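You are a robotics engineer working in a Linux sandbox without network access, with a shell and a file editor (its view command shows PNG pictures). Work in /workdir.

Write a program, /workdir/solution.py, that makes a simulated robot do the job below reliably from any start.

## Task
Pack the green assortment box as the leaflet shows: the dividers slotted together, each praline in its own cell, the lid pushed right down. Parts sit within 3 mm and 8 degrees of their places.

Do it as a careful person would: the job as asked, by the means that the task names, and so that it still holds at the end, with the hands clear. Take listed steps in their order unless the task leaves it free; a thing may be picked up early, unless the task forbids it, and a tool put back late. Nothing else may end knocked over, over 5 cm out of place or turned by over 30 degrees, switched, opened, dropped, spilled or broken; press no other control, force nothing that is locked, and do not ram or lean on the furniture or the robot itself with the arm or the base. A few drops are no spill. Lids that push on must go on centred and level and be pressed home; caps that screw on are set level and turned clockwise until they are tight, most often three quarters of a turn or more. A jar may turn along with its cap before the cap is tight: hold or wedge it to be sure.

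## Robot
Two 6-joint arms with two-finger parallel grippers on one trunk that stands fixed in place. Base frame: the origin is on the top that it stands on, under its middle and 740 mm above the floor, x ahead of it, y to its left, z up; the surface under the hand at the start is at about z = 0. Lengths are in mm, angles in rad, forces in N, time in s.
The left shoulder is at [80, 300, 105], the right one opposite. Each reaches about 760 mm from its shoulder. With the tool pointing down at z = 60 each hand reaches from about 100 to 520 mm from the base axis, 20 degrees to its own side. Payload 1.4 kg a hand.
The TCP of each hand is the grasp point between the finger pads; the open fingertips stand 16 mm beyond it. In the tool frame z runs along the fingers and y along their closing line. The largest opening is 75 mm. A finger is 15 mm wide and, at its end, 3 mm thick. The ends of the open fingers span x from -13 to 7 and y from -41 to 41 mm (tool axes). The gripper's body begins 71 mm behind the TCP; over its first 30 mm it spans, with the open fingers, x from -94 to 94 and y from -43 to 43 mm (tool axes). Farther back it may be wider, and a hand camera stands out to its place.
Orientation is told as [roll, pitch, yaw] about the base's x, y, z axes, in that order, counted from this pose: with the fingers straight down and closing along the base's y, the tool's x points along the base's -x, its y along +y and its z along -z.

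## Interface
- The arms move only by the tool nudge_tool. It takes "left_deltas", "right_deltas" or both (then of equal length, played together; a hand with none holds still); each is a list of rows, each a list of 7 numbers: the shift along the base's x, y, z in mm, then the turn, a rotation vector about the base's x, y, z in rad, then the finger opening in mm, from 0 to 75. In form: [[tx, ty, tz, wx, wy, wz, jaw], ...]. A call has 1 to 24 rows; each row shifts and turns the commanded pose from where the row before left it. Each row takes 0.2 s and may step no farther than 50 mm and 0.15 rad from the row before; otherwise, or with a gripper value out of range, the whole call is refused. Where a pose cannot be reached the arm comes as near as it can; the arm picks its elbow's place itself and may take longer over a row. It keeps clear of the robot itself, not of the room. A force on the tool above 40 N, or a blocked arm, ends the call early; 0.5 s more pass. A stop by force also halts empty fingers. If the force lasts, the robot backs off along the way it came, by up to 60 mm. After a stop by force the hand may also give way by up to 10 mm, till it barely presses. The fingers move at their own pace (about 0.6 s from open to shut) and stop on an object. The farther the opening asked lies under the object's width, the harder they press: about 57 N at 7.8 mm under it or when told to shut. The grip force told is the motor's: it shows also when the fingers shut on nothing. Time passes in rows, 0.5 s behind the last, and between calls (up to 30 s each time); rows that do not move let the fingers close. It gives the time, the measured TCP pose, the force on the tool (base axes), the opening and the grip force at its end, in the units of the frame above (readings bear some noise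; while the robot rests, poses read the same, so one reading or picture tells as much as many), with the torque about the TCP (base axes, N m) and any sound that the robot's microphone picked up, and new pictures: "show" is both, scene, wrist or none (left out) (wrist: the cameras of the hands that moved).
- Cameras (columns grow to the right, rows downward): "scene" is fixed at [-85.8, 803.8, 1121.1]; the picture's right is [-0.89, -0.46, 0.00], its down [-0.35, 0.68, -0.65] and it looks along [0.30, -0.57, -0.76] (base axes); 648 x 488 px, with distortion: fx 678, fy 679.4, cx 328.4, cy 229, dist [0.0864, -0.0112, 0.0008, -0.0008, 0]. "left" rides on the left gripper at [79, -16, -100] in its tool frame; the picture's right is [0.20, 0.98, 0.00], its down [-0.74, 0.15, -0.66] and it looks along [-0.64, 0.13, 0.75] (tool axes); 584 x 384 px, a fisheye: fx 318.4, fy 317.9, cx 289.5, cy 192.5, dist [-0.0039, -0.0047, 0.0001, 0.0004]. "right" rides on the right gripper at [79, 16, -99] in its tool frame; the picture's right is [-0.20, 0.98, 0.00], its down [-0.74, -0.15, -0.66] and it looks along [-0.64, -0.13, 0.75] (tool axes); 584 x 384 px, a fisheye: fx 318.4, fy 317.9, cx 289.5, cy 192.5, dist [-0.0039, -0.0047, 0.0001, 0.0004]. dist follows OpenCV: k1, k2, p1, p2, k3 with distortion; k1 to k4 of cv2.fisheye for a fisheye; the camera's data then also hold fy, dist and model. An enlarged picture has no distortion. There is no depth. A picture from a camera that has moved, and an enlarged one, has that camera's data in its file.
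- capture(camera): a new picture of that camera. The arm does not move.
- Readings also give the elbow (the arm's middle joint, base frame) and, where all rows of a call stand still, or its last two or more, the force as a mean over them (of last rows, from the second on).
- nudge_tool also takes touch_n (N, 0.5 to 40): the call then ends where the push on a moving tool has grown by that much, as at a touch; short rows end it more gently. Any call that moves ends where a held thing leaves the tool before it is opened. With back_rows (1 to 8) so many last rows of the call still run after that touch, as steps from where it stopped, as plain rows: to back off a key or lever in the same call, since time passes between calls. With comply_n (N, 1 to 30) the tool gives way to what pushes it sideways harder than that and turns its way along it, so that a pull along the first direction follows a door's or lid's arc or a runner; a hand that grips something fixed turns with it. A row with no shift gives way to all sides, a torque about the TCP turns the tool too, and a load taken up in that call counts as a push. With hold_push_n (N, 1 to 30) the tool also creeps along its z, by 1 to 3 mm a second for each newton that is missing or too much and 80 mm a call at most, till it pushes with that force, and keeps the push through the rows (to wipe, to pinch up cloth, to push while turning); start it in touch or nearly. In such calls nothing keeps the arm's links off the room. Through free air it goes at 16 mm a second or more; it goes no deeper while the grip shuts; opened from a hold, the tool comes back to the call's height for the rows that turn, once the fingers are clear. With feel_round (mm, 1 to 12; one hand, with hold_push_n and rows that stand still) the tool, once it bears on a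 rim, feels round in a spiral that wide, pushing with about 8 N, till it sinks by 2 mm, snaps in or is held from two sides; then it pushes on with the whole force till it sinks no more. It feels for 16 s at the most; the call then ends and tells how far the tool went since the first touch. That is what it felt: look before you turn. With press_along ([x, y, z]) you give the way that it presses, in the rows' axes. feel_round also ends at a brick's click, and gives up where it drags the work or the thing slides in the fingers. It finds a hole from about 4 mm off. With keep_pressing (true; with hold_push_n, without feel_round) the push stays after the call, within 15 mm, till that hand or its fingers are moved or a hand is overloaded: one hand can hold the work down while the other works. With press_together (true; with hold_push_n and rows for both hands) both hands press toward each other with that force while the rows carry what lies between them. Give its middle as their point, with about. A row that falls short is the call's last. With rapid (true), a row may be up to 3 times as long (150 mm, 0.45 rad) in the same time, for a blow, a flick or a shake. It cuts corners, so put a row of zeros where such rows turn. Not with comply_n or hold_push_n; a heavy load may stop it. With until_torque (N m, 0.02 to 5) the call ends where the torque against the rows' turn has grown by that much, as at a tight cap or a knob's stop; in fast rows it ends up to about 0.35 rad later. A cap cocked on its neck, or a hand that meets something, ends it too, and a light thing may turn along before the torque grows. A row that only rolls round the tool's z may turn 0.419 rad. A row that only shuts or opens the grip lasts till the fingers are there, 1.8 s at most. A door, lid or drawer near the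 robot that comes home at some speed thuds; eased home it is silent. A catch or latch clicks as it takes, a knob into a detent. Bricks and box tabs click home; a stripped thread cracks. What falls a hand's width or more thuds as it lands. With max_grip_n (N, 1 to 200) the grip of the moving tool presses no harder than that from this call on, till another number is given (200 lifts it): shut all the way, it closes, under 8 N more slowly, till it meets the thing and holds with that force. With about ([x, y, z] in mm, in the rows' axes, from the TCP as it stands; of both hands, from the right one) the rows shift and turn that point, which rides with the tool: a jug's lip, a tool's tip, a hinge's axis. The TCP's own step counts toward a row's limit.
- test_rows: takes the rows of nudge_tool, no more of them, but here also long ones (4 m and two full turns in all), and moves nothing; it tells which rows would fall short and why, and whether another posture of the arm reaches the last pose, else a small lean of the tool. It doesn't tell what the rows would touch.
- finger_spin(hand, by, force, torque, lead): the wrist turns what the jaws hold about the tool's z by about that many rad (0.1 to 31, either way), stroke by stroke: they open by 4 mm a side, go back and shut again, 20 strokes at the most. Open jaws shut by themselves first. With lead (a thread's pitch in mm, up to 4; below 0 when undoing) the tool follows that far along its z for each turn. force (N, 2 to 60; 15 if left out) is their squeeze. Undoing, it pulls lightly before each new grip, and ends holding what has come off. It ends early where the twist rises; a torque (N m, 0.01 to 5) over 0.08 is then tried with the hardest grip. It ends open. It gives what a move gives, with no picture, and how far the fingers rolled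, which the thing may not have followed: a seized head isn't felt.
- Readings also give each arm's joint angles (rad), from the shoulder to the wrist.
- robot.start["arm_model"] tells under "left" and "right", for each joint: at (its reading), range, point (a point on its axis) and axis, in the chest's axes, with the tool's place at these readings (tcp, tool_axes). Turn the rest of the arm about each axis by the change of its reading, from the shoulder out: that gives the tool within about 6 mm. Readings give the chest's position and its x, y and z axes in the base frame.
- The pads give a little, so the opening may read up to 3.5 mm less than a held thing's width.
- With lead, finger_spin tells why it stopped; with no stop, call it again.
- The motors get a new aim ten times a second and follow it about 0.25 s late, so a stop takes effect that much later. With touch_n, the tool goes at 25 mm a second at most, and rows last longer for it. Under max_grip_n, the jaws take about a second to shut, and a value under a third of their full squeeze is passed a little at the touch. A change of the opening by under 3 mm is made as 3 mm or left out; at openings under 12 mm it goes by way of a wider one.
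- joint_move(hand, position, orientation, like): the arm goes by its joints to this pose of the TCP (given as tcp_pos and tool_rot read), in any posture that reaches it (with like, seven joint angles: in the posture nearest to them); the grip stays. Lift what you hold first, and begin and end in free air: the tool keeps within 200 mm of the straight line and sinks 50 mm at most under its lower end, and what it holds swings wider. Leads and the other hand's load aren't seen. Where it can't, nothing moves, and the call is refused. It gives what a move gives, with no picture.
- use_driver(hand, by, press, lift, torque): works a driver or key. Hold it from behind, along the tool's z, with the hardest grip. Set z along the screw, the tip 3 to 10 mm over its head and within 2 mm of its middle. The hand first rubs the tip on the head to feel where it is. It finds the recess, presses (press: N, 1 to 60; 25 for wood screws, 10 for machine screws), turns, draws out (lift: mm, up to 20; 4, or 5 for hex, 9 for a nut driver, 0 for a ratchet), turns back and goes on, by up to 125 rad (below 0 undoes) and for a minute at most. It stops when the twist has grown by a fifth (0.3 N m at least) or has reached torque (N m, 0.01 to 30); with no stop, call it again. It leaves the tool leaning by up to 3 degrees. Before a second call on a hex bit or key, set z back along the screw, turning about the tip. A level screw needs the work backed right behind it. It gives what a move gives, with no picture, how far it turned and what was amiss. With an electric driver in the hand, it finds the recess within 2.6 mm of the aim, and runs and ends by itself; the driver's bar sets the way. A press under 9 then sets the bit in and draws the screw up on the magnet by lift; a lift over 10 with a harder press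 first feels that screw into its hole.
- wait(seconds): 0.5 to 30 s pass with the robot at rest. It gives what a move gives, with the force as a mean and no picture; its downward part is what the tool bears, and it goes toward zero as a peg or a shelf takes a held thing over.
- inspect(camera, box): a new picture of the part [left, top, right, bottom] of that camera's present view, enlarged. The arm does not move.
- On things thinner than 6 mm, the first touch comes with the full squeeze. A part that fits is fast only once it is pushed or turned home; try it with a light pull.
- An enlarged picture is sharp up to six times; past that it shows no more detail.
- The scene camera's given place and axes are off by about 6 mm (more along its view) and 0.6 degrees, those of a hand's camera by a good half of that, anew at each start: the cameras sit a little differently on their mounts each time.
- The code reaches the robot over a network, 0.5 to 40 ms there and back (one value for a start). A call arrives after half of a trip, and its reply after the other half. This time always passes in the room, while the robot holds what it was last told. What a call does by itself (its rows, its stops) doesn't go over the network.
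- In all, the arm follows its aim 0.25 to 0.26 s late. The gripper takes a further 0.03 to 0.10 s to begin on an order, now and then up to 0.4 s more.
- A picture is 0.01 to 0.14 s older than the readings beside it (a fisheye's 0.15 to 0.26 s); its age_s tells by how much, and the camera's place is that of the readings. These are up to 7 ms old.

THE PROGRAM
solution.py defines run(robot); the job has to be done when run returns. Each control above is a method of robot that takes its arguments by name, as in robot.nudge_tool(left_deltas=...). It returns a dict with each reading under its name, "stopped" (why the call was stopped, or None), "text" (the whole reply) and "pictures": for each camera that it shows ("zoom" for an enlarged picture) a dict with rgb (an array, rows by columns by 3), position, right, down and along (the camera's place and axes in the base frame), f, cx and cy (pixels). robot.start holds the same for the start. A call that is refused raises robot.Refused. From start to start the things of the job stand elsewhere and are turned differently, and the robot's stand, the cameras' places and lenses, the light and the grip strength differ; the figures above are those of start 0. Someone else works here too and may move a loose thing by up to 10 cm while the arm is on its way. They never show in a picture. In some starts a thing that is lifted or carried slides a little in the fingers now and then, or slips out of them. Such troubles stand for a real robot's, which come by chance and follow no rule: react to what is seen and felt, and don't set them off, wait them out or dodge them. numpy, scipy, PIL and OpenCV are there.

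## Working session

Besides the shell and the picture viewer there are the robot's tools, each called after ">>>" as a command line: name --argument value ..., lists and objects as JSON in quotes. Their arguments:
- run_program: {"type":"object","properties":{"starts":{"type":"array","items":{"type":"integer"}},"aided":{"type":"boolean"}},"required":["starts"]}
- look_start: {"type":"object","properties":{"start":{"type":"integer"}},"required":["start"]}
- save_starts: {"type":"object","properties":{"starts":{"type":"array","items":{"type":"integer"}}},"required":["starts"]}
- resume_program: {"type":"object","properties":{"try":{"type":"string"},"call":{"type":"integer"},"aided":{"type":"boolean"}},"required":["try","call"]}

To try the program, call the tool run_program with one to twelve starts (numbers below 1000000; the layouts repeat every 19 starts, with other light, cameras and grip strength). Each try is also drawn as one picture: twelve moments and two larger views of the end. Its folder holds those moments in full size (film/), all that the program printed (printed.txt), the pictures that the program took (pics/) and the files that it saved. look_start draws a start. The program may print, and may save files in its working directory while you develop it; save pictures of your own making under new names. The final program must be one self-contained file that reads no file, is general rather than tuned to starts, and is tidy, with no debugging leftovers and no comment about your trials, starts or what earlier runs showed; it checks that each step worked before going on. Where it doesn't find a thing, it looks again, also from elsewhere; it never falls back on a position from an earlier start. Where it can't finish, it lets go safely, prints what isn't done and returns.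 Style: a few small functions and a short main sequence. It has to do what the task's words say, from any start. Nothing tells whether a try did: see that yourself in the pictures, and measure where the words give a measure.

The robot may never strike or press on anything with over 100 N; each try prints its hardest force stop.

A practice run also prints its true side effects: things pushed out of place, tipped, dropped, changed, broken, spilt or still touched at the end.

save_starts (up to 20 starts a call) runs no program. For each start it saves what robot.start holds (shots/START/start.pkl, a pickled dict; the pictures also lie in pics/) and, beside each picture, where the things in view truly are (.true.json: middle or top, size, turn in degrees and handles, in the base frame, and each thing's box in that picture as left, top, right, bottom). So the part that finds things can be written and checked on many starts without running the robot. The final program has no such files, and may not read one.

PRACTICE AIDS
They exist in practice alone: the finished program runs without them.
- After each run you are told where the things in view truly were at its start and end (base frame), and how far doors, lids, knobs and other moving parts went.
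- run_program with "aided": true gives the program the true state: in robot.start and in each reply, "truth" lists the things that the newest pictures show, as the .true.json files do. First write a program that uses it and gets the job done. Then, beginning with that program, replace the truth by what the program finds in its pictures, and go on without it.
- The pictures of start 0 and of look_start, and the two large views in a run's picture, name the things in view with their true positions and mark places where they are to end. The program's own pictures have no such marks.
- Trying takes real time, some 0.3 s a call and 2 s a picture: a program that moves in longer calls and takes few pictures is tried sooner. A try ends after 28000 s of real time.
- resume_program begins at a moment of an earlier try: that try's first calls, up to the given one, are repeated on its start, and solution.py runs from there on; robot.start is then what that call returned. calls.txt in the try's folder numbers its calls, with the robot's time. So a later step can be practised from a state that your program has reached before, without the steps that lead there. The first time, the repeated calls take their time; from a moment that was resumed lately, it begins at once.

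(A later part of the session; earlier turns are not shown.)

View /workdir/runs/043_start94/film.png

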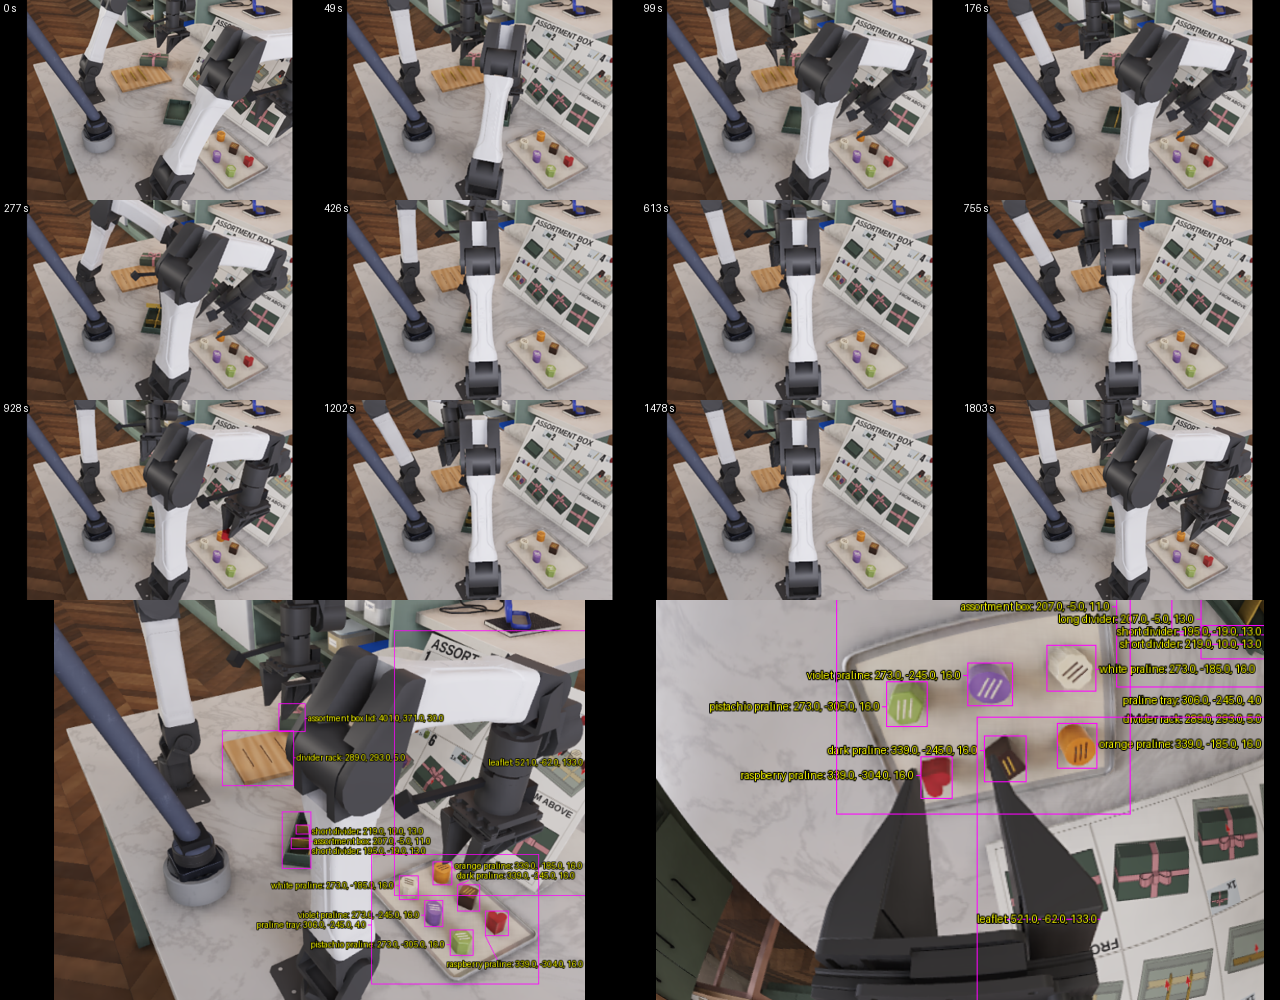

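```bash
cd /workdir && cat dev/tr.py; python3 dev/tr.py 043_start97 94 114 left "long divider" | cut -c1-200; sed -n '/^\[95\]/,/^\[113\]/p' runs/043_start97/full.txt | cut -c1-150
```

```text
import sys,pickle,numpy as np
log=pickle.load(open('/workdir/runs/%s/log.pkl'%sys.argv[1],'rb'))
a,b,side=int(sys.argv[2]),int(sys.argv[3]),sys.argv[4]
for i in range(a,b+1):
    n,k,o=log[i]
    rows=k.get(side+'_deltas')
    t=[(x['name'][:6],x['centre'],x['yaw'],x['tilt']) for x in o.get('truth',[]) if len(sys.argv)>5 and sys.argv[5] in x['name']]
    print(i,n[:5],len(rows) if rows else '',o.get(side+'_tcp_pos'),o.get(side+'_tool_rot'),o.get(side+'_contact_force'),o.get(side+'_finger_gap'),o.get(side+'_grasp_force'),t)
94 nudge 2 [205.0, -32.5, 52.0] [-0.066, 0.021, -1.159] [-0.5, 1.9, 0.0] 1.5 24.1 [('long d', [206.0, -40.0, 32.0], -69.0, 0)]
95 inspe  None None None None None [('long d', [206.0, -40.0, 32.0], -69.0, 0)]
96 inspe  None None None None None [('long d', [206.0, -40.0, 32.0], -69.0, 0)]
97 nudge 2 [207.1, -34.4, 54.0] [-0.066, 0.017, -1.155] [0.8, -1.5, 0.4] 1.5 24.3 [('long d', [209.0, -42.0, 34.0], -69.0, 1)]
98 nudge 2 [205.0, -30.9, 51.1] [-0.066, 0.033, -1.158] [-2.4, 6.2, -2.6] 1.5 23.5 [('long d', [207.0, -38.0, 31.0], -69.0, 1)]
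99 nudge 2 [207.9, -37.1, 56.0] [-0.064, 0.007, -1.157] [0.3, 0.8, 1.0] 1.5 24.1 [('long d', [210.0, -45.0, 36.0], -69.0, 1)]
100 nudge 2 [205.1, -31.6, 51.7] [-0.067, 0.03, -1.157] [-2.6, 6.1, -2.0] 1.5 24.0 [('long d', [207.0, -38.0, 31.0], -69.0, 1)]
101 nudge 2 [207.3, -34.7, 54.1] [-0.066, 0.016, -1.155] [1.1, -1.1, -0.2] 1.5 24.3 [('long d', [209.0, -42.0, 34.0], -69.0, 1)]
102 nudge 2 [204.9, -32.4, 51.9] [-0.066, 0.028, -1.159] [-1.2, 2.4, -0.1] 1.5 24.2 [('long d', [207.0, -39.0, 32.0], -69.0, 1)]
103 nudge 2 [205.2, -32.0, 50.7] [-0.066, 0.028, -1.159] [0.8, -0.9, -0.6] 1.5 23.8 [('long d', [207.0, -39.0, 31.0], -69.0, 1)]
104 nudge 2 [205.4, -31.9, 50.6] [-0.066, 0.03, -1.157] [-1.4, 3.3, -1.0] 1.5 24.3 [('long d', [207.0, -39.0, 31.0], -69.0, 1)]
105 inspe  None None None None None [('long d', [207.0, -39.0, 31.0], -69.0, 1)]
106 inspe  None None None None None [('long d', [207.0, -39.0, 31.0], -69.0, 1)]
107 nudge 2 [206.5, -36.8, 55.5] [-0.047, 0.01, -1.161] [1.6, -3.1, 1.3] 1.5 24.0 [('long d', [207.0, -45.0, 36.0], -70.0, 1)]
108 nudge 2 [206.2, -36.2, 55.8] [-0.047, 0.014, -1.162] [-1.0, 1.8, -0.4] 1.5 24.1 [('long d', [207.0, -44.0, 36.0], -70.0, 1)]
109 nudge 2 [205.8, -36.9, 55.6] [-0.047, 0.012, -1.161] [-0.6, 0.9, -0.4] 1.5 24.2 [('long d', [207.0, -44.0, 36.0], -69.0, 1)]
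110 nudge 2 [204.9, -35.6, 54.5] [-0.047, 0.017, -1.163] [-0.7, 2.5, -0.5] 1.5 24.0 [('long d', [207.0, -43.0, 35.0], -69.0, 1)]
111 inspe  None None None None None [('long d', [207.0, -43.0, 35.0], -69.0, 1)]
112 inspe  None None None None None [('long d', [207.0, -43.0, 35.0], -69.0, 1)]
113 nudge 2 [205.8, -32.7, 52.0] [-0.065, 0.025, -1.159] [-0.4, 3.2, -2.0] 1.5 24.6 [('long d', [208.0, -40.0, 32.0], -69.0, 0)]
114 nudge 2 [205.7, -32.5, 50.7] [-0.066, 0.024, -1.157] [0.7, 0.0, -1.1] 1.5 23.6 [('long d', [208.0, -40.0, 31.0], -69.0, 0)]
[95] fit 692 [19] q 0.73 (0.52 0.94) tries 3 d [-0.5 -1.4  0.1 -0.  -0.1  0. ] at [-0. -1.  0.]
[96] fit 692 [20] q 0.80 (0.69 0.92) tries 2 d [-0.2 -0.1 -0.3  0.   0.1 -0.1] at [-0. -0. -0.]
[96] fit 248 [19, 20] q 0.72 (0.67 0.77) tries 3 d [-0.1  0.   0.  -0.   0.3 -0.1] at [-0.  1. 24.]
[96] in box [-0.1  0.9 19.7 -0.   0.3 -0.2] held [-0.4  0.1 24.6 -0.  -0.4 -0. ] F [-0.5, 1.9, 0.0] gap 1.5
[96] stage 0 1.08 0.51
[105] fit 692 [21] q 0.72 (0.54 0.90) tries 6 d [-0.1  0.6  0.8 -2.   0.2  0.1] at [-0.  1.  1.]
[106] fit 692 [22] q 0.80 (0.69 0.91) tries 2 d [-0.1 -0.  -0.2  0.   0.  -0. ] at [-0. -0. -0.]
[106] fit 248 [21, 22] q 0.64 (0.58 0.70) tries 10 d [ 3.3 -0.6 -1.7 -0.9 -0.3  0.4] at [ 4. -2. 20.]
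[106] in box [ 3.7 -1.7 15.8  1.  -0.7  0.2] held [ 2.9  0.7 26.3 -1.  -0.1 -0.4] F [-1.4, 3.3, -1.0] gap 1.5
[106] stage 0 4.2 -3.01
[111] fit 692 [23] q 0.74 (0.53 0.94) tries 2 d [ 0.2  0.2 -0.9  1.9 -0.  -0.3] at [ 0.  0. -1.]
[112] fit 692 [24] q 0.80 (0.68 0.91) tries 2 d [-0.1  0.  -0.1  0.   0.  -0. ] at [-0.  0. -0.]
[112] fit 248 [23, 24] q 0.76 (0.70 0.83) tries 2 d [-3.2  0.6  1.7  0.9  0.4 -0.4] at [-3.  1. 26.]
[112] in box [-3.1  1.1 22.2 -1.1  0.4 -0.3] held [-0.3  0.1 24.6 -0.1 -0.4 -0. ] F [-0.7, 2.5, -0.5] gap 1.5
[112] stage 0 3.45 3.17
[121] fit 692 [25] q 0.74 (0.54 0.93) tries 2 d [-0.3 -1.2  0.3  0.2 -0.1  0.2] at [-0. -1.  0.]
[122] fit 692 [26] q 0.80 (0.69 0.91) tries 2 d [-0.1 -0.  -0.1  0.   0.  -0. ] at [-0. -0. -0.]
[122] fit 248 [25, 26] q 0.71 (0.67 0.76) tries 4 d [-0.1 -0.  -0.1  0.   0.  -0. ] at [ 0.  1. 22.]
[122] in box [ 0.5  0.7 17.9 -0.1 -0.1 -0.2] held [-0.4  0.1 24.7 -0.  -0.5 -0. ] F [1.3, -1.2, -0.3] gap 1.5
[122] stage 0 1.04 -1.47
[129] fit 692 [27] q 0.72 (0.54 0.91) tries 3 d [-0.   1.5  0.9 -1.9  0.2 -0.1] at [-0.  1.  1.]
[130] fit 692 [28] q 0.82 (0.70 0.93) tries 2 d [-0.1 -0.  -0.1  0.   0.  -0. ] at [-0. -0. -0.]
[130] fit 248 [27, 28] q 0.63 (0.59 0.67) tries 11 d [-0.5  0.3 -0.4 -0.6  1.2 -0.8] at [-0. -2. 23.]
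[130] in box [-0.4 -1.8 18.7  1.5  1.1 -0.7] held [-0.9 -0.2 25.  -0.6 -1.7  0.8] F [1.1, -1.9, 0.7] gap 1.5
[130] stage 0 2.49 0.26
[135] fit 692 [29] q 0.73 (0.52 0.93) tries 3 d [ 0.6 -1.1 -0.8  1.7 -0.2  0.1] at [ 1. -1. -1.]
[136] fit 692 [30] q 0.78 (0.67 0.89) tries 2 d [-0.  -0.  -0.1  0.   0.   0. ] at [-0. -0. -0.]
[136] fit 248 [29, 30] q 0.73 (0.68 0.77) tries 2 d [ 0.5 -0.3  0.6  0.6 -1.2  0.8] at [ 0.  1. 25.]
[136] in box [ 0.   1.4 20.4 -1.  -1.1  0.7] held [-0.4  0.1 24.4 -0.  -0.5  0. ] F [0.8, -0.4, 0.4] gap 1.5
[136] stage 0 2.12 2.0
[141] fit 692 [31] q 0.72 (0.54 0.91) tries 3 d [-0.6  1.2  0.6 -1.9  0.  -0.1] at [-1.  1.  1.]
[142] fit 692 [32] q 0.81 (0.69 0.93) tries 2 d [-0.1 -0.1 -0.1  0.   0.   0. ] at [-0. -0. -0.]
[142] fit 248 [31, 32] q 0.66 (0.61 0.71) tries 8 d [ 3.3 -0.5 -1.8 -0.8 -0.4  0.4] at [ 4. -2. 22.]
[142] in box [ 3.5 -2.4 17.7  1.1 -0.4  0.5] held [ 2.9  0.6 26.2 -0.8 -0.1 -0.4] F [0.3, -0.5, -1.4] gap 1.5
[142] stage 0 4.5 -1.38
[151] fit 692 [33] q 0.73 (0.51 0.94) tries 3 d [ 0.8 -0.5 -0.8  1.9 -0.1 -0. ] at [ 1. -1. -1.]
[152] fit 692 [34] q 0.80 (0.68 0.92) tries 2 d [-0.  -0.  -0.2  0.  -0.  -0. ] at [-0. -0. -0.]
[152] fit 248 [33, 34] q 0.74 (0.68 0.79) tries 2 d [-3.3  0.5  1.7  0.8  0.3 -0.3] at [-4.  1. 26.]
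[152] in box [-4.   1.4 21.6 -1.1  0.4 -0.2] held [-0.4  0.1 24.5 -0.1 -0.4 -0. ] F [-1.0, 2.7, -1.9] gap 1.5
[152] stage 0 4.31 2.56
[154] fit 692 [35] q 0.73 (0.55 0.91) tries 3 d [-1.   1.   1.2 -2.   0.4  0. ] at [-1.  1.  1.]
[155] fit 692 [36] q 0.80 (0.69 0.92) tries 2 d [-0.  0.  0. -0.  0. -0.] at [-0.  0.  0.]
[155] fit 248 [35, 36] q 0.65 (0.59 0.71) tries 9 d [ 3.1 -0.5 -1.7 -0.7 -0.2  0.4] at [ 4. -2. 20.]
[155] in box [ 4.2 -2.  16.3  1.  -0.8  0.4] held [ 2.7  0.6 26.2 -0.8 -0.2 -0.4] F [0.3, 0.7, -1.6] gap 1.5
[155] stage 0 4.85 -2.46
[168] fit 692 [37] q 0.74 (0.53 0.95) tries 2 d [ 0.9 -1.4 -1.1  2.  -0.4 -0. ] at [ 1. -1. -1.]
[169] fit 692 [38] q 0.79 (0.68 0.91) tries 2 d [-0.2 -0.  -0.2  0.1  0.  -0. ] at [-0. -0. -0.]
[169] fit 248 [37, 38] q 0.74 (0.68 0.79) tries 2 d [-3.2  0.5  1.7  0.8  0.2 -0.3] at [-3.  2. 26.]
[169] in box [-2.8  1.5 21.8 -1.2  0.5 -0.1] held [-0.4  0.1 24.5 -0.1 -0.4 -0.1] F [-1.8, 3.3, -2.6] gap 1.5
[169] stage 0 3.23 2.75
[177] fit 692 [39] q 0.73 (0.55 0.91) tries 3 d [-0.2  0.4  0.7 -2.   0.1  0.1] at [-0.  0.  1.]
[178] fit 692 [40] q 0.81 (0.69 0.93) tries 2 d [-0.1 -0.  -0.1  0.   0.  -0. ] at [-0. -0. -0.]
[178] fit 248 [39, 40] q 0.63 (0.58 0.68) tries 11 d [ 3.6 -0.7 -2.  -1.  -0.4  0.4] at [ 4. -1. 21.]
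[178] in box [ 4.  -1.5 16.7  1.  -0.7  0.2] held [ 3.2  0.8 26.5 -1.1 -0.  -0.4] F [-2.5, 4.6, -2.1] gap 1.5
[178] stage 0 4.39 -2.12
[187] fit 692 [41] q 0.73 (0.52 0.94) tries 2 d [-0.2  0.8 -0.7  2.1  0.1 -0.1] at [-0.  1. -1.]
[188] fit 692 [42] q 0.80 (0.68 0.91) tries 2 d [-0.1 -0.  -0.1  0.   0.  -0. ] at [-0. -0. -0.]
[188] fit 248 [41, 42] q 0.75 (0.70 0.80) tries 2 d [-3.6  0.7  1.9  1.1  0.4 -0.4] at [-3.  1. 26.]
[188] in box [-3.2  1.  21.7 -1.   0.3 -0.4] held [-0.4  0.1 24.6 -0.  -0.4 -0. ] F [0.2, -1.5, -1.0] gap 1.5
[188] stage 0 3.48 2.46
[197] fit 692 [43] q 0.72 (0.51 0.94) tries 3 d [ 0.2 -0.2 -0.1  0.  -0.1 -0. ] at [ 0. -0. -0.]
[198] fit 692 [44] q 0.80 (0.69 0.91) tries 2 d [-0.1 -0.  -0.1 -0.   0.  -0. ] at [-0. -0. -0.]
[198] fit 248 [43, 44] q 0.73 (0.68 0.78) tries 3 d [ 0. -0. -0. -0.  0.  0.] at [-1.  1. 25.]
[198] in box [-0.7  0.5 20.5  0.   0.4  0.2] held [-0.4  0.1 24.6 -0.  -0.4 -0. ] F [1.1, -3.6, 0.6] gap 1.5
[198] stage 0 0.96 1.32
[201] fit 692 [45] q 0.74 (0.53 0.94) tries 2 d [-0.3 -0.7  0.1  0.1  0.2  0.1] at [-0. -1.  0.]
[202] fit 692 [46] q 0.80 (0.69 0.91) tries 2 d [-0.1  0.  -0.   0.   0.  -0. ] at [-0.  0. -0.]
[202] fit 248 [45, 46] q 0.71 (0.66 0.77) tries 4 d [-0.  -0.   0.1 -0.   0.1  0. ] at [ 0.  1. 24.]
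[202] in box [ 0.   1.1 19.7 -0.2  0.1 -0.2] held [-0.4  0.2 24.6 -0.1 -0.5 -0.1] F [-0.5, 2.1, -1.1] gap 1.5
[202] stage 0 1.31 0.32
[210] fit 692 [47] q 0.73 (0.54 0.91) tries 3 d [ 0.3 -0.2  0.8 -2.   0.   0.2] at [ 0. -0.  1.]
[211] fit 692 [48] q 0.81 (0.69 0.93) tries 2 d [-0.1 -0.1 -0.1  0.   0.  -0. ] at [-0. -0. -0.]
[211] fit 248 [47, 48] q 0.63 (0.58 0.68) tries 10 d [ 3.4 -0.5 -1.7 -0.9 -0.5  0.3] at [ 3. -2. 21.]
[211] in box [ 2.7 -1.6 17.   1.1 -0.4  0.2] held [ 2.9  0.7 26.3 -1.  -0.  -0.4] F [0.2, -0.1, -0.6] gap 1.5
[211] stage 0 3.23 -2.12
[221] fit 692 [49] q 0.73 (0.52 0.94) tries 2 d [-0.2  1.1 -0.9  1.8 -0.  -0.3] at [-0.  1. -1.]
[222] fit 692 [50] q 0.79 (0.68 0.91) tries 2 d [-0.  -0.  -0.2  0.  -0.  -0. ] at [-0. -0. -0.]
[222] fit 248 [49, 50] q 0.73 (0.68 0.77) tries 3 d [-3.3  0.6  1.8  0.9  0.4 -0.4] at [-2.  1. 26.]
[222] in box [-2.   1.  21.4 -0.9  0.3 -0.1] held [-0.4  0.1 24.6 -0.  -0.5 -0. ] F [0.9, -2.4, 0.3] gap 1.5
[222] stage 0 2.2 2.24
[226] fit 692 [51] q 0.73 (0.53 0.94) tries 2 d [ 0.6 -1.4  0.4  0.1 -0.2  0. ] at [ 1. -1.  0.]
[227] fit 692 [52] q 0.80 (0.70 0.91) tries 2 d [ 0.4  0.  -0.   0.   0.  -0.1] at [ 0.  0. -0.]
[227] fit 248 [51, 52] q 0.73 (0.68 0.78) tries 2 d [ 0.2 -0.1  0.2 -0.1 -1.2  0.1] at [-0.  1. 23.]
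[227] in box [-0.3  1.4 19.1 -0.2 -1.1  0. ] held [-0.2  0.1 24.4 -0.1  0.7 -0.1] F [-0.6, 0.7, -0.5] gap 1.5
[227] stage 0 1.46 0.65
[233] fit 692 [53] q 0.73 (0.55 0.91) tries 2 d [-0.6  1.2  0.2 -1.7  0.2 -0.1] at [-1.  1.  0.]
[234] fit 692 [54] q 0.83 (0.70 0.95) tries 2 d [-0.1  0.  -0.   0.   0.  -0. ] at [-0.  0. -0.]
[234] fit 248 [53, 54] q 0.65 (0.60 0.70) tries 9 d [ 2.4 -0.2 -1.2 -0.5 -0.1  0.2] at [ 3. -2. 22.]
[234] in box [ 2.7 -2.3 18.   1.2 -0.4  0.2] held [ 2.2  0.3 25.5 -0.6  0.8 -0.2] F [2.2, -3.3, 1.0] gap 1.5
[234] stage 0 3.67 -1.08
[243] fit 692 [55] q 0.73 (0.53 0.93) tries 2 d [ 0.1 -0.1 -0.6  1.6 -0.1 -0.1] at [ 0. -0. -1.]
[244] fit 692 [56] q 0.81 (0.68 0.93) tries 2 d [-0.  -0.  -0.1  0.  -0.   0. ] at [-0. -0. -0.]
[244] fit 248 [55, 56] q 0.75 (0.69 0.80) tries 2 d [-2.3  0.3  1.2  0.6  0.2 -0.2] at [-3.  2. 26.]
[244] in box [-2.7  1.7 21.5 -1.   0.3 -0.1] held [-0.2  0.1 24.4 -0.   0.6 -0. ] F [1.1, -1.6, 0.0] gap 1.5
[244] stage 0 3.25 2.3
[247] RETRY the long divider does not go in [204.8 -32.3  51.5]
Trying the long divider again, since the long divider does not go in.
[259] fit 692 [58] q 0.70 (0.51 0.90) tries 5 d [ 0.4 -2.8 -0.   1.4 -1.3  0.4] at [203. -38.  -0.]
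[262] fit 692 [59] q 0.82 (0.67 0.96) tries 2 d [ 4.8 -1.4  6.7 -1.9 -0.3 -0.6] at [202. -34.   7.]
[267] fit 692 [60] q 0.70 (0.48 0.92) tries 5 d [ 3.1 -0.8  4.5 -1.4 -0.1 -0.7] at [ 3. -1.  5.]
[268] fit 692 [61] q 0.80 (0.65 0.95) tries 2 d [ 0.2  0.  -0.4 -0.   0.   0. ] at [ 0.  0. -0.]
[268] fit 248 [60, 61] q 0.69 (0.64 0.73) tries 6 d [-0.2 -0.1 -0.1 -0.1 -0.2  0. ] at [ 1. -0. 45.]
[268] in box [ 1.2 -0.3 40.9  1.1 -0.6  0.8] held [-0.3  0.2 24.5 -0.1  0.8 -0. ] F [-0.6, 0.4, -0.7] gap 1.5
[268] stage 0 1.64 21.99
[273] fit 692 [62] q 0.73 (0.52 0.93) tries 3 d [-0.1 -0.  -0.1  0.1 -0.1 -0.2] at [-0. -0. -0.]
[274] fit 692 [63] q 0.82 (0.69 0.95) tries 2 d [-0. -0. -0.  0.  0.  0.] at [-0. -0. -0.]
[274] fit 248 [62, 63] q 0.72 (0.67 0.77) tries 3 d [ 0.1  0.1  0.1  0.1  0.1 -0.1] at [ 0.  1. 24.]
[274] in box [ 0.2  0.7 20.1  0.1  0.2  0.1] held [-0.3  0.1 24.4  0.1  0.7  0. ] F [1.6, -3.1, 0.7] gap 1.5
[274] stage 0 0.77 0.81
[283] fit 692 [64] q 0.72 (0.54 0.91) tries 3 d [ 2.   0.2  0.7 -1.8  0.3  0.2] at [2. 0. 1.]
[284] fit 692 [65] q 0.83 (0.71 0.96) tries 2 d [ 2.1  0.1 -0.2  0.   0.   0.1] at [ 2.  0. -0.]
[284] fit 248 [64, 65] q 0.61 (0.58 0.65) tries 12 d [ 1.7 -0.3 -0.7 -0.7 -0.1  0.3] at [ 1. -1. 16.]
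[284] in box [ 0.8 -0.6 11.9  1.1 -0.5  0.2] held [ 1.4  0.4 25.1 -0.6  0.8 -0.2] F [0.2, 0.5, -1.4] gap 1.5
[284] stage 1 1.09 -1.51
[290] fit 692 [66] q 0.75 (0.56 0.94) tries 2 d [-0.8  0.5 -1.   1.7 -0.3 -0. ] at [-1.  1. -1.]
[291] fit 692 [67] q 0.78 (0.70 0.87) tries 2 d [-1.   1.6 -0.  -0.   0.  -0. ] at [-1.  2. -0.]
[291] fit 248 [66, 67] q 0.63 (0.63 0.63) tries 11 d [-1.6  0.3  0.8  0.6  0.1 -0.3] at [-0.  0. 13.]
[291] in box [-0.4  0.4  8.3 -1.   0.1 -0. ] held [-0.1  0.  24.4 -0.1  0.8  0. ] F [-0.9, 3.1, -1.1] gap 1.5
[291] stage 2 0.59 2.44
[299] fit 692 [68] q 0.74 (0.55 0.93) tries 3 d [-2.6  0.7  0.9 -1.7  0.2  0.1] at [-3.  1.  1.]
[300] fit 692 [69] q 0.82 (0.69 0.95) tries 2 d [-2.1 -0.1 -0.2 -0.   0.   0.1] at [-2. -0. -0.]
[300] fit 248 [68, 69] q 0.65 (0.61 0.68) tries 9 d [ 2.2 -0.5 -1.3 -0.8 -0.2  0.4] at [ 5. -2. 22.]
[300] in box [ 4.9 -1.9 17.7  1.  -0.4  0.2] held [ 2.1  0.6 25.6 -0.8  1.  -0.4] F [0.7, -1.0, -0.3] gap 1.5
[300] stage 0 5.35 -1.42
[307] fit 692 [70] q 0.74 (0.53 0.95) tries 2 d [ 0.3  0.5 -0.7  1.7 -0.1 -0.2] at [ 0.  1. -1.]
[308] fit 692 [71] q 0.82 (0.69 0.95) tries 2 d [ 0.  -0.  -0.1 -0.   0.   0. ] at [ 0. -0. -0.]
[308] fit 248 [70, 71] q 0.75 (0.72 0.79) tries 2 d [-2.3  0.5  1.4  0.9  0.3 -0.4] at [-3.  1. 25.]
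[308] in box [-2.6  1.  21.2 -0.9  0.3 -0.3] held [-0.2  0.1 24.3  0.1  0.7  0. ] F [0.4, 0.1, 0.0] gap 1.5
[308] stage 0 2.87 1.98
[311] fit 692 [72] q 0.72 (0.53 0.91) tries 3 d [ 0.1  0.5  1.  -1.9  0.   0. ] at [0. 1. 1.]
[312] fit 692 [73] q 0.83 (0.70 0.95) tries 2 d [-0.1  0.   0.  -0.   0.  -0. ] at [-0.  0.  0.]
[312] fit 248 [72, 73] q 0.64 (0.59 0.69) tries 10 d [ 2.3 -0.5 -1.3 -0.8 -0.3  0.4] at [ 2. -2. 22.]
[312] in box [ 1.8 -1.8 17.5  1.  -0.3  0.5] held [ 2.1  0.5 25.5 -0.8  1.  -0.4] F [1.0, -0.4, -1.1] gap 1.5
[312] stage 0 2.93 -1.68
[317] fit 692 [74] q 0.74 (0.54 0.95) tries 2 d [ 0.1 -1.2 -1.   1.9 -0.1  0.1] at [ 0. -1. -1.]
[318] fit 692 [75] q 0.83 (0.70 0.95) tries 2 d [-0.  -0.  -0.1 -0.   0.  -0. ] at [-0. -0. -0.]
[318] fit 248 [74, 75] q 0.76 (0.71 0.81) tries 2 d [-2.3  0.5  1.2  0.8  0.3 -0.4] at [-3.  2. 26.]
[318] in box [-2.7  2.3 21.8 -1.2  0.5 -0.7] held [-0.2  0.1 24.4  0.   0.7 -0. ] F [-0.2, -0.9, 0.8] gap 1.5
[318] stage 0 3.99 2.78
[320] fit 692 [76] q 0.72 (0.53 0.91) tries 3 d [-0.2  1.3  0.9 -1.9  0.1 -0.1] at [-0.  1.  1.]
[321] fit 692 [77] q 0.83 (0.70 0.95) tries 2 d [-0. -0. -0. -0. -0.  0.] at [-0. -0. -0.]
< truncated lines 171-480 >
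...at [-0.  0.  0.]
[985] fit 692 [221] q 0.69 (0.53 0.85) tries 6 d [ 0.1 -0.   0.  -0.   0.   0. ] at [ 0. -0.  0.]
[985] fit 354 [220, 221] q 0.50 (0.59 0.41) tries 18 d [ 0.   0.  -0.   0.1 -0.  -0.4] at [ -1. -18.   9.]
[985] in box [ 1.1 -1.4  4.5 -0.2 -0.3 -0.5] held [ 1.1 -0.7 29.   1.2 -0.7  1.1] F [0.7, -1.8, -1.1] gap 23.6
[985] stage 1 1.9 -1.63
[990] fit 692 [222] q 0.81 (0.69 0.93) tries 2 d [-0.2 -0.6 -0.4 -0.1 -0.1 -0. ] at [-0. -1. -0.]
[991] fit 692 [223] q 0.69 (0.52 0.86) tries 6 d [ 0.1  0.  -0.1  0.  -0.1 -0. ] at [ 0.  0. -0.]
[991] fit 354 [222, 223] q 0.58 (0.64 0.53) tries 15 d [-0.  -0.1  0.   0.1 -0.1 -0.1] at [  1. -20.  12.]
[991] in box [-1.3  0.6  7.4  0.3  0.2 -0.2] held [ 1.1 -0.7 29.   1.3 -0.6  1.1] F [-1.5, -1.9, -1.5] gap 23.6
[991] stage 1 1.45 1.27
[996] fit 692 [224] q 0.79 (0.67 0.91) tries 2 d [ 0.  -0.2  0.3 -0.1  0.  -0.1] at [ 0. -0.  0.]
[997] fit 692 [225] q 0.71 (0.53 0.89) tries 4 d [ 0. -0. -0.  0.  0.  0.] at [ 0. -0. -0.]
[997] fit 354 [224, 225] q 0.51 (0.56 0.46) tries 18 d [-0.1 -0.9  0.  -0.6  0.   0.6] at [ -2. -16.   8.]
[997] in box [ 1.8 -2.7  4.3 -0.9 -0.3  0.7] held [ 1.   0.2 29.   0.7 -0.6  0.5] F [0.7, 0.7, -1.1] gap 23.6
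[997] stage 1 3.42 -1.73
[1002] fit 692 [226] q 0.79 (0.66 0.91) tries 2 d [ 0.3  0.3 -0.2  0.1  0.1  0.2] at [ 0.  0. -0.]
[1003] fit 692 [227] q 0.71 (0.53 0.89) tries 4 d [ 0.1 -0.   0.  -0.   0.   0. ] at [ 0. -0.  0.]
[1003] fit 354 [226, 227] q 0.57 (0.61 0.53) tries 16 d [-0.3 -0.  -0.3 -0.3  0.1  0.3] at [ -1. -21.   9.]
[1003] in box [ 0.7  1.9  5.  -0.3  0.2  0.1] held [ 0.7  0.2 29.3  0.4 -0.7  0.2] F [-0.9, -0.7, -0.4] gap 23.6
[1003] stage 1 2.04 -0.83
[1007] fit 692 [228] q 0.79 (0.66 0.91) tries 2 d [-0.4 -0.4 -0.  -0.  -0.  -0.1] at [-0. -0. -0.]
[1008] fit 692 [229] q 0.69 (0.52 0.87) tries 5 d [ 0.  -0.   0.1 -0.   0.1 -0. ] at [ 0. -0.  0.]
[1008] fit 354 [228, 229] q 0.57 (0.59 0.55) tries 15 d [0.  0.1 0.1 0.1 0.1 0.1] at [  0. -19.  10.]
[1008] in box [-0.4 -0.1  5.8  0.1 -0.1  0.4] held [ 0.7  0.1 29.3  0.5 -0.8  0.2] F [-0.8, -1.6, -1.9] gap 23.6
[1008] stage 1 0.53 -0.14
[1014] fit 692 [230] q 0.80 (0.66 0.94) tries 2 d [-0.3  1.   0.1  0.2 -0.  -0.3] at [-0.  1.  0.]
[1015] fit 692 [231] q 0.68 (0.55 0.82) tries 6 d [-0.1  0.  -0.2  0.  -0.   0. ] at [-0.  0. -0.]
[1015] fit 354 [230, 231] q 0.83 (0.79 0.86) tries 2 d [ 1.4  0.2 -0.  -0.  -0.1  2.2] at [ -1. -19.   4.]
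[1015] FINAL orange praline [ 1.4  0.2 -0.  -0.  -0.1  2.2] held [ 0.7  0.1 29.3  0.5 -0.8  0.2] F [-1.4, -1.2, -2.3] gap 75.0
[1015] STEP violet praline
[1019] fit 354 [233] q 0.89 (0.92 0.85) tries 2 d [ 0.   0.  -0.   0.1 -0.   0. ] at [ 223. -332.    3.]
[1022] fit 354 [234] q 0.92 (0.93 0.90) tries 2 d [-0.  0.  0. -0. -0.  0.] at [ 223. -333.    3.]
[1032] fit 354 [235] q 0.94 (0.95 0.93) tries 2 d [-1.5 -0.9 -0.2 -0.   0.1 -0.2] at [ 223. -335.    3.]
[1039] gap 0.2
[1041] gripped violet praline gap 20.7 F 8.4 held err [ 0.1 -0.  -0.4 -0.1  0.1  0. ]
[1046] fit 692 [236] q 0.77 (0.61 0.94) tries 6 d [ 0.5 -1.4 -0.5 -0.3 -0.1  0.2] at [ 0. -1. -1.]
[1047] fit 692 [237] q 0.69 (0.54 0.83) tries 6 d [ 0.3 -0.  -0.2  0.  -0.   0. ] at [ 0. -0. -0.]
[1047] fit 354 [236, 237] q 0.65 (0.72 0.58) tries 9 d [ 0.7 -0.1 -0.8  0.4 -1.1 -0.5] at [ 40. -17.  45.]
[1047] in box [ 1.9  1.6 41.2  0.8 -1.2  0. ] held [-0.8 -0.2 30.2 -0.3 -1.   0.5] F [-0.6, 0.5, 0.2] gap 20.7
[1047] stage 0 2.54 21.51
[1054] fit 692 [238] q 0.78 (0.62 0.94) tries 2 d [-0.1 -0.1  0.3  0.2  0.2 -0. ] at [-0. -0.  0.]
[1055] fit 692 [239] q 0.68 (0.51 0.85) tries 6 d [ 0.  0. -0.  0.  0. -0.] at [ 0.  0. -0.]
[1055] fit 354 [238, 239] q 0.69 (0.68 0.71) tries 5 d [-0.3  0.8  0.2 -0.   0.6  0.8] at [ 38. -18.  24.]
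[1055] in box [-0.5  1.  20.  -0.1  0.5  0.9] held [-0.5  0.6 30.  -0.3 -0.4 -0.4] F [1.5, 1.1, 0.1] gap 20.7
[1055] stage 0 1.35 0.13
[1063] fit 692 [240] q 0.76 (0.57 0.94) tries 2 d [-0.9 -0.4 -0.2  0.2  0.1  0. ] at [-1. -0. -0.]
[1064] fit 692 [241] q 0.69 (0.50 0.88) tries 6 d [ 0.1  0.  -0.3 -0.  -0.2  0. ] at [ 0.  0. -0.]
[1064] fit 354 [240, 241] q 0.60 (0.65 0.55) tries 13 d [ 0.3 -0.1 -0.6  0.5  0.1 -0.3] at [ 40. -18.  10.]
[1064] in box [ 1.5  1.4  5.6  0.4 -0.  -0.1] held [-0.8  0.5 30.5 -0.8 -0.3 -0. ] F [-2.0, -3.9, -2.0] gap 20.7
[1064] stage 1 2.11 1.05
[1068] fit 692 [242] q 0.76 (0.57 0.95) tries 2 d [ 1.1  0.4 -0.1 -0.1  0.   0.2] at [ 1.  0. -0.]
[1069] fit 692 [243] q 0.69 (0.50 0.87) tries 6 d [-0.   0.  -0.   0.1  0.  -0. ] at [-0.  0. -0.]
[1069] fit 354 [242, 243] q 0.57 (0.62 0.53) tries 15 d [-0.1  0.1  0.2 -0.  -0.1 -0.1] at [ 37. -19.   9.]
[1069] in box [-0.8 -0.4  4.7  0.  -0.2 -0.3] held [-0.7  0.6 30.4 -0.8 -0.4  0.1] F [-0.4, 0.6, -0.9] gap 20.7
[1069] stage 1 0.96 -0.06
[1075] fit 692 [244] q 0.77 (0.60 0.94) tries 3 d [-0.2  0.6  0.2  0.1 -0.2 -0.1] at [-0.  1.  0.]
[1076] fit 692 [245] q 0.68 (0.53 0.84) tries 6 d [ 0.1 -0.1  0.2 -0.   0.2  0. ] at [ 0. -0.  0.]
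[1076] fit 354 [244, 245] q 0.86 (0.86 0.86) tries 2 d [-1.2 -0.4  0.1  0.3  0.2  0.1] at [ 37. -19.   4.]
[1076] FINAL violet praline [-1.2 -0.4  0.1  0.3  0.2  0.1] held [-0.7  0.6 30.4 -0.8 -0.4  0.1] F [0.1, 1.0, -0.4] gap 75.0
[1076] STEP raspberry praline
[1078] fit 692 [246] q 0.79 (0.63 0.95) tries 2 d [ 1.5  0.2 -0.8  0.   0.1 -0.1] at [ 1.  0. -1.]
[1079] fit 692 [247] q 0.71 (0.55 0.87) tries 4 d [ 0.   0.  -0.1  0.  -0.1 -0. ] at [ 0.  0. -0.]
[1079] fit 276 [246, 247] q 0.67 (0.63 0.71) tries 7 d [-0.2 -0.4  0.3  0.7  1.  -0.1] at [38. 19.  4.]
[1079] FINAL raspberry praline [-0.2 -0.4  0.3  0.7  1.  -0.1] held [-0.7  0.6 30.4 -0.8 -0.4  0.1] F [1.9, 2.3, 0.3] gap 75.0
[1079] STEP white praline
[1081] fit 692 [248] q 0.80 (0.66 0.95) tries 2 d [ 0.7  1.2  0.1 -0.5  0.   0.2] at [1. 1. 0.]
[1082] fit 692 [249] q 0.70 (0.54 0.85) tries 5 d [ 0. -0.  0.  0.  0.  0.] at [ 0. -0.  0.]
[1082] fit 442 [248, 249] q 0.51 (0.66 0.35) tries 18 d [-0.2 -0.1 -0.1  0.2 -0.1 -2. ] at [-0. 19.  4.]
[1082] FINAL white praline [-0.2 -0.1 -0.1  0.2 -0.1 -2. ] held [-0.7  0.6 30.4 -0.8 -0.4  0.1] F [-1.0, -2.6, -1.4] gap 75.0
[1082] STEP dark praline
[1084] fit 692 [250] q 0.82 (0.69 0.95) tries 2 d [-0.8 -0.3  0.5 -0.2 -0.  -0.3] at [-1. -0.  0.]
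[1085] fit 692 [251] q 0.69 (0.54 0.85) tries 5 d [-0.1  0.  -0.   0.   0.   0. ] at [-0.  0. -0.]
[1085] fit 274 [250, 251] q 0.64 (0.73 0.55) tries 10 d [ 0.2  1.3  0.5 -0.3  0.1 -0.8] at [-38.  18.   5.]
[1085] FINAL dark praline [ 0.2  1.3  0.5 -0.3  0.1 -0.8] held [-0.7  0.6 30.4 -0.8 -0.4  0.1] F [-0.6, 0.0, -0.9] gap 75.0
[1085] STEP pistachio praline
[1087] fit 692 [252] q 0.80 (0.66 0.94) tries 2 d [-0.9 -0.2  0.5  0.3 -0.1  0.1] at [-1. -0.  0.]
[1088] fit 692 [253] q 0.69 (0.54 0.84) tries 6 d [ 0.  0. -0.  0. -0.  0.] at [ 0.  0. -0.]
[1088] fit 246 [252, 253] q 0.62 (0.67 0.57) tries 11 d [ 0.3 -1.  -0.4 -0.1 -0.3  0.4] at [-39. -18.   4.]
[1088] FINAL pistachio praline [ 0.3 -1.  -0.4 -0.1 -0.3  0.4] held [-0.7  0.6 30.4 -0.8 -0.4  0.1] F [-0.3, 1.3, 0.1] gap 75.0
[1088] STEP orange praline
[1090] fit 692 [254] q 0.79 (0.65 0.92) tries 2 d [ 0.8  0.1 -0.1  0.3 -0.   0. ] at [ 1.  0. -0.]
[1091] fit 692 [255] q 0.68 (0.53 0.82) tries 7 d [ 0.  0. -0. -0. -0. -0.] at [ 0.  0. -0.]
[1091] fit 354 [254, 255] q 0.82 (0.79 0.86) tries 2 d [ 1.4  0.2 -0.1 -0.   0.   2.3] at [ -1. -19.   4.]
[1091] FINAL orange praline [ 1.4  0.2 -0.1 -0.   0.   2.3] held [-0.7  0.6 30.4 -0.8 -0.4  0.1] F [0.5, 1.2, 0.2] gap 75.0
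[1091] STEP lid
[1098] fit 692 [257] q 0.69 (0.48 0.90) tries 5 d [ 4.3  2.1  1.7  3.6 -1.2  2.2] at [194. -31.   2.]
[1103] fit 692 [259] q 0.71 (0.50 0.92) tries 4 d [-1.7  2.4  0.8  1.3 -1.4  1.1] at [198. -37.   1.]
[1106] fit 692 [260] q 0.79 (0.68 0.89) tries 2 d [ 3.9  0.6  6.3 -1.8 -0.2 -0.7] at [197. -34.   7.]
[1118] fit 380 [266] q 0.77 (0.77 0.78) tries 2 d [ 0.5  2.7 -4.1  8.2 -1.4  2.1] at [333. 116.   6.]
[1121] fit 380 [267] q 0.90 (0.92 0.87) tries 2 d [ 1.9  4.5  0.5  0.4 -0.6 -0. ] at [329. 118.   7.]
[1126] fit 380 [268] q 0.87 (0.90 0.83) tries 2 d [ 0.5 -1.6  0.5  0.1  0.4  0. ] at [330. 119.   7.]
[1129] STOPPED stopped in row 2 (left hand): the force on the tool passed its limit at 40 N (the readings are from after the stop); the commanded pose
[1140] gripped lid gap 16.3 F 21.3 held err [ 0.4  0.1 -0.4  0.1 -0.   0. ]
[1145] fit 380 [269] q 0.88 (0.88 0.88) tries 2 d [ 0.7 -0.1 -0.2  0.  -0.4  0.1] at [ 3.  1. 48.]
[1146] fit 380 [270] q 0.68 (0.74 0.63) tries 7 d [-0.3  0.5 -1.9  0.   0.1 -0.2] at [ 2.  2. 47.]
[1146] fit 692 [269, 270] q 0.60 (0.52 0.69) tries 13 d [ 0.5  0.5 -0.7  0.2  0.1  0.1] at [ 1. -0.  1.]
[1146] in box [ 1.3  1.2 43.2 -0.1 -0.3 -1. ] held [ 1.1 -0.  51.   0.2  0.4 -0.1] F [0.1, -0.1, -0.3] gap 16.3
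[1146] stage 0 3.13 24.08
[1154] fit 380 [271] q 0.90 (0.91 0.88) tries 2 d [-1.3 -0.2  0.  -0.3  1.9 -0.1] at [-1. -0. 24.]
[1155] fit 380 [272] q 0.67 (0.75 0.58) tries 7 d [-0.1  0.4  0.  -0.3  1.8  0. ] at [-0.  0. 24.]
[1155] fit 692 [271, 272] q 0.63 (0.54 0.73) tries 10 d [-2.   0.6  2.2 -0.1  0.2 -0.1] at [-1.  0.  2.]
[1155] in box [ 1.9 -0.4 17.4 -0.2  1.7 -0. ] held [-0.2  0.2 51.  -0.1 -1.5 -0.1] F [-1.2, 2.8, -2.5] gap 16.3
[1155] stage 0 1.94 -0.12
[1164] fit 380 [273] q 0.81 (0.87 0.76) tries 2 d [-0.9 -0.1 -0.  -0.2  1.3 -0. ] at [-1. -0. 24.]
[1165] fit 380 [274] q 0.62 (0.71 0.53) tries 11 d [-1.6  0.1 -0.4  0.   1.5 -0.1] at [-2. -0. 24.]
[1165] fit 692 [273, 274] q 0.71 (0.62 0.80) tries 4 d [ 0.6 -0.1 -0.5 -0.   0.2  0.1] at [ 3. -0.  0.]
[1165] in box [-2.6  0.1 19.8 -0.   1.3 -0.1] held [-1.   0.3 51.  -0.3 -2.8 -0.1] F [-1.4, 3.8, -2.6] gap 16.3
[1165] stage 0 2.75 1.76
[1174] fit 380 [275] q 0.88 (0.90 0.86) tries 2 d [-0.1  0.   0.   0.   0.1 -0. ] at [ 1. -0. 24.]
[1175] fit 380 [276] q 0.67 (0.75 0.58) tries 8 d [-0.   0.2 -0.6 -0.1  0.1 -0.1] at [ 1.  0. 23.]
[1175] fit 692 [275, 276] q 0.65 (0.55 0.76) tries 9 d [ 0.1  0.  -0.  -0.  -0.  -0. ] at [ 0. -0.  1.]
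[1175] in box [ 1.2  0.1 19.   0.  -0.2 -0.1] held [-1.1  0.2 50.9 -0.3 -2.9 -0.1] F [-0.6, 1.1, -1.3] gap 16.3
[1175] stage 0 1.28 -0.25
[1184] fit 380 [277] q 0.88 (0.90 0.86) tries 2 d [-0.  -0.   0.1 -0.   0.1  0. ] at [ 0. -0. 23.]
[1185] fit 380 [278] q 0.63 (0.73 0.53) tries 11 d [ 0.1 -0.2  0.5 -0.  -0.1  0. ] at [ 1. -1. 23.]
[1185] fit 692 [277, 278] q 0.69 (0.61 0.78) tries 5 d [-0.3  0.1  0.2 -0.   0.1 -0. ] at [-0.  0. -0.]
[1185] in box [ 0.8 -0.7 18.7 -0.  -0.2  0. ] held [-1.1  0.3 50.8 -0.3 -3.  -0.1] F [0.7, -3.2, -0.3] gap 16.3
[1185] stage 0 1.07 -0.51
[1188] fit 380 [279] q 0.89 (0.91 0.87) tries 2 d [ 0.1  0.  -0.1  0.  -0.2 -0. ] at [-0.  0. 23.]
[1189] fit 380 [280] q 0.62 (0.72 0.52) tries 11 d [-0.2 -0.8  0.  -0.   0.1  0. ] at [-0. -1. 24.]
[1189] fit 692 [279, 280] q 0.68 (0.59 0.77) tries 6 d [-0.3  0.1  0.2 -0.   0.1 -0. ] at [-0.  1.  0.]
[1189] in box [-0.  -0.7 19.2 -0.   0.1 -0. ] held [-1.1  0.2 50.9 -0.3 -2.9 -0.1] F [1.7, -3.0, 0.2] gap 16.3
[1189] stage 0 0.76 -0.24
[1194] fit 380 [281] q 0.89 (0.91 0.87) tries 2 d [-0.1 -0.   0.  -0.   0.2 -0. ] at [-0. -0. 19.]
[1195] fit 380 [282] q 0.62 (0.72 0.53) tries 11 d [-0.3  1.5  0.1 -0.1  0.2 -0.2] at [-0.  1. 19.]
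[1195] fit 692 [281, 282] q 0.70 (0.62 0.78) tries 5 d [-0.2  0.2  0.2 -0.   0.  -0. ] at [ 0. -1.  0.]
[1195] in box [ 0.1  0.9 14.8 -0.1  0.2 -0.4] held [-1.2  0.3 50.9 -0.3 -3.1 -0. ] F [0.4, -2.6, 0.0] gap 16.3
[1195] stage 1 1.36 1.03
[1204] pressed [197.4 -30.6  53.5] [1.1, -3.3, 25.0]
[1211] fit 380 [283] q 0.89 (0.91 0.87) tries 2 d [ 2.6  1.4 -1.  -0.1 -0.5 -0.6] at [3. 1. 3.]
[1212] fit 380 [284] q 0.71 (0.75 0.68) tries 4 d [ 2.9 -0.5 -1.3  0.1 -0.2 -0. ] at [ 3. -1.  3.]
[1212] fit 692 [283, 284] q 0.73 (0.68 0.78) tries 2 d [ 0.5 -0.3  0.1 -0.  -0.1 -0.1] at [-2.  0.  1.]
[1212] FINAL lid [ 2.4 -0.2 -1.5  0.1 -0.1  0.1] held [-1.2  0.3 50.9 -0.3 -3.1 -0. ] F [1.5, -0.5, -1.4] gap 75.0
[1215] fit 380 [285] q 0.85 (0.88 0.83) tries 2 d [-0.1 -0.2 -0.4  0.1  0.1  0.1] at [ 2. -0.  2.]
[1216] fit 380 [286] q 0.72 (0.74 0.70) tries 5 d [ 0.  -0.  -0.   0.  -0.   0.1] at [ 2. -0.  3.]
[1216] fit 692 [285, 286] q 0.73 (0.68 0.78) tries 3 d [ 0.1 -0.  -0.   0.  -0.   0. ] at [ 0. -0.  0.]
[1216] FINAL lid [ 2.3 -0.2 -1.5  0.1 -0.1  0.2] held [-1.2  0.3 50.9 -0.3 -3.1 -0. ] F [-0.1, -1.3, -0.5] gap 55.9
[1222] fit 380 [287] q 0.87 (0.87 0.88) tries 2 d [-1.3 -2.2  0.1 -0.1  0.   0.2] at [ 1. -2.  3.]
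[1223] fit 380 [288] q 0.69 (0.76 0.62) tries 5 d [ 0.2  0.2 -0.2  0.2 -0.1  0.2] at [3. 0. 3.]
[1223] fit 692 [287, 288] q 0.72 (0.67 0.77) tries 3 d [ 0.1  0.  -0.1 -0.  -0.   0. ] at [-0. -0.  0.]
[1223] FINAL lid [ 2.5  0.  -1.6  0.4 -0.1  0.4] held [-1.2  0.3 50.9 -0.3 -3.1 -0. ] F [1.3, -1.9, 0.5] gap 27.0
[1235] gripped lid gap 16.3 F 21.2 held err [ 0.3 -0.1 -0.4 -0.1 -0.1  0.1]
[1236] fit 380 [289] q 0.80 (0.83 0.77) tries 2 d [-0.5 -0.1 -0.  -0.   0.  -0.3] at [2. 0. 3.]
[1237] fit 380 [290] q 0.67 (0.72 0.62) tries 7 d [ 0.2 -0.9 -0.2  0.2  0.   0.1] at [ 2. -1.  2.]
[1237] fit 692 [289, 290] q 0.69 (0.58 0.79) tries 6 d [ 0. -0.  0.  0. -0.  0.] at [-0.  1.  0.]
[1237] in box [ 2.5 -0.7 -1.7  0.6 -0.1  0.4] held [-0.2  0.1 50.8 -0.1  0.1  0.1] F [-0.7, 1.7, -0.1] gap 16.3
[1237] stage 1 3.03 -15.24
[1243] fit 380 [291] q 0.88 (0.90 0.86) tries 2 d [-0.1  0.  -0.   0.   0.2  0. ] at [ 0.  0. 24.]
[1244] fit 380 [292] q 0.67 (0.76 0.58) tries 7 d [-2.1  0.5  0.6 -0.6  0.1 -0.6] at [-2.  1. 24.]
[1244] fit 692 [291, 292] q 0.68 (0.57 0.79) tries 7 d [-1.3 -0.2 -0.2  0.   0.1 -0. ] at [ 1. -0. -1.]
[1244] in box [-0.6  0.7 20.2 -0.6 -0.  -0.6] held [-0.3  0.1 50.8 -0.1 -0.2  0.1] F [1.9, -3.9, 0.6] gap 16.3
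[1244] stage 0 1.73 1.19
[1249] fit 380 [293] q 0.88 (0.90 0.87) tries 2 d [-0. -0. -0. -0.  0.  0.] at [ 0. -0. 24.]
[1250] fit 380 [294] q 0.63 (0.74 0.53) tries 10 d [-0.4 -0.1  0.3 -0.1 -0.1 -0.1] at [-0. -0. 24.]
[1250] fit 692 [293, 294] q 0.66 (0.56 0.76) tries 8 d [-0.2  0.   0.2  0.   0.1 -0.1] at [ 0.  0. -0.]
[1250] in box [-0.1 -0.3 19.6 -0.1 -0.1 -0. ] held [-0.4  0.1 50.8 -0.1 -0.2  0.1] F [1.2, -2.7, 1.1] gap 16.3
[1250] stage 0 0.35 0.3
[1256] fit 380 [295] q 0.88 (0.89 0.87) tries 2 d [ 0. -0.  0. -0. -0. -0.] at [-1. -0. 19.]
[1257] fit 380 [296] q 0.65 (0.73 0.57) tries 9 d [ 1.  -0.7 -0.2  0.1 -0.1  0.2] at [ 0. -1. 18.]
[1257] fit 692 [295, 296] q 0.66 (0.55 0.78) tries 8 d [ 0.6 -0.2 -0.5  0.  -0.1  0.1] at [-0.  0. -0.]
[1257] in box [-0.4 -0.8 14.7 -0.   0.2  0.1] held [-0.3  0.1 50.8 -0.1 -0.2  0.1] F [1.3, -2.8, 0.0] gap 16.3
[1257] stage 1 1.02 0.9
[1266] pressed [197.8 -30.6  52.6] [0.6, -1.8, 27.6]
[1273] fit 380 [297] q 0.88 (0.90 0.87) tries 2 d [ 2.9  2.3 -0.3 -0.  -0.6 -0.3] at [3. 2. 4.]
[1274] fit 380 [298] q 0.61 (0.72 0.51) tries 12 d [ 1.4  0.9 -0.7  0.1 -0.1 -0.1] at [1. 1. 4.]
[1274] fit 692 [297, 298] q 0.79 (0.77 0.80) tries 2 d [ 0.6  0.  -0.6 -0.  -0.  -0.1] at [-1. -1.  0.]
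[1274] FINAL lid [ 0.8  0.9 -0.1  0.1 -0.  -0. ] held [-0.3  0.1 50.8 -0.1 -0.2  0.1] F [-0.6, 0.6, -1.5] gap 75.0
Done: the box is packed and closed.
```

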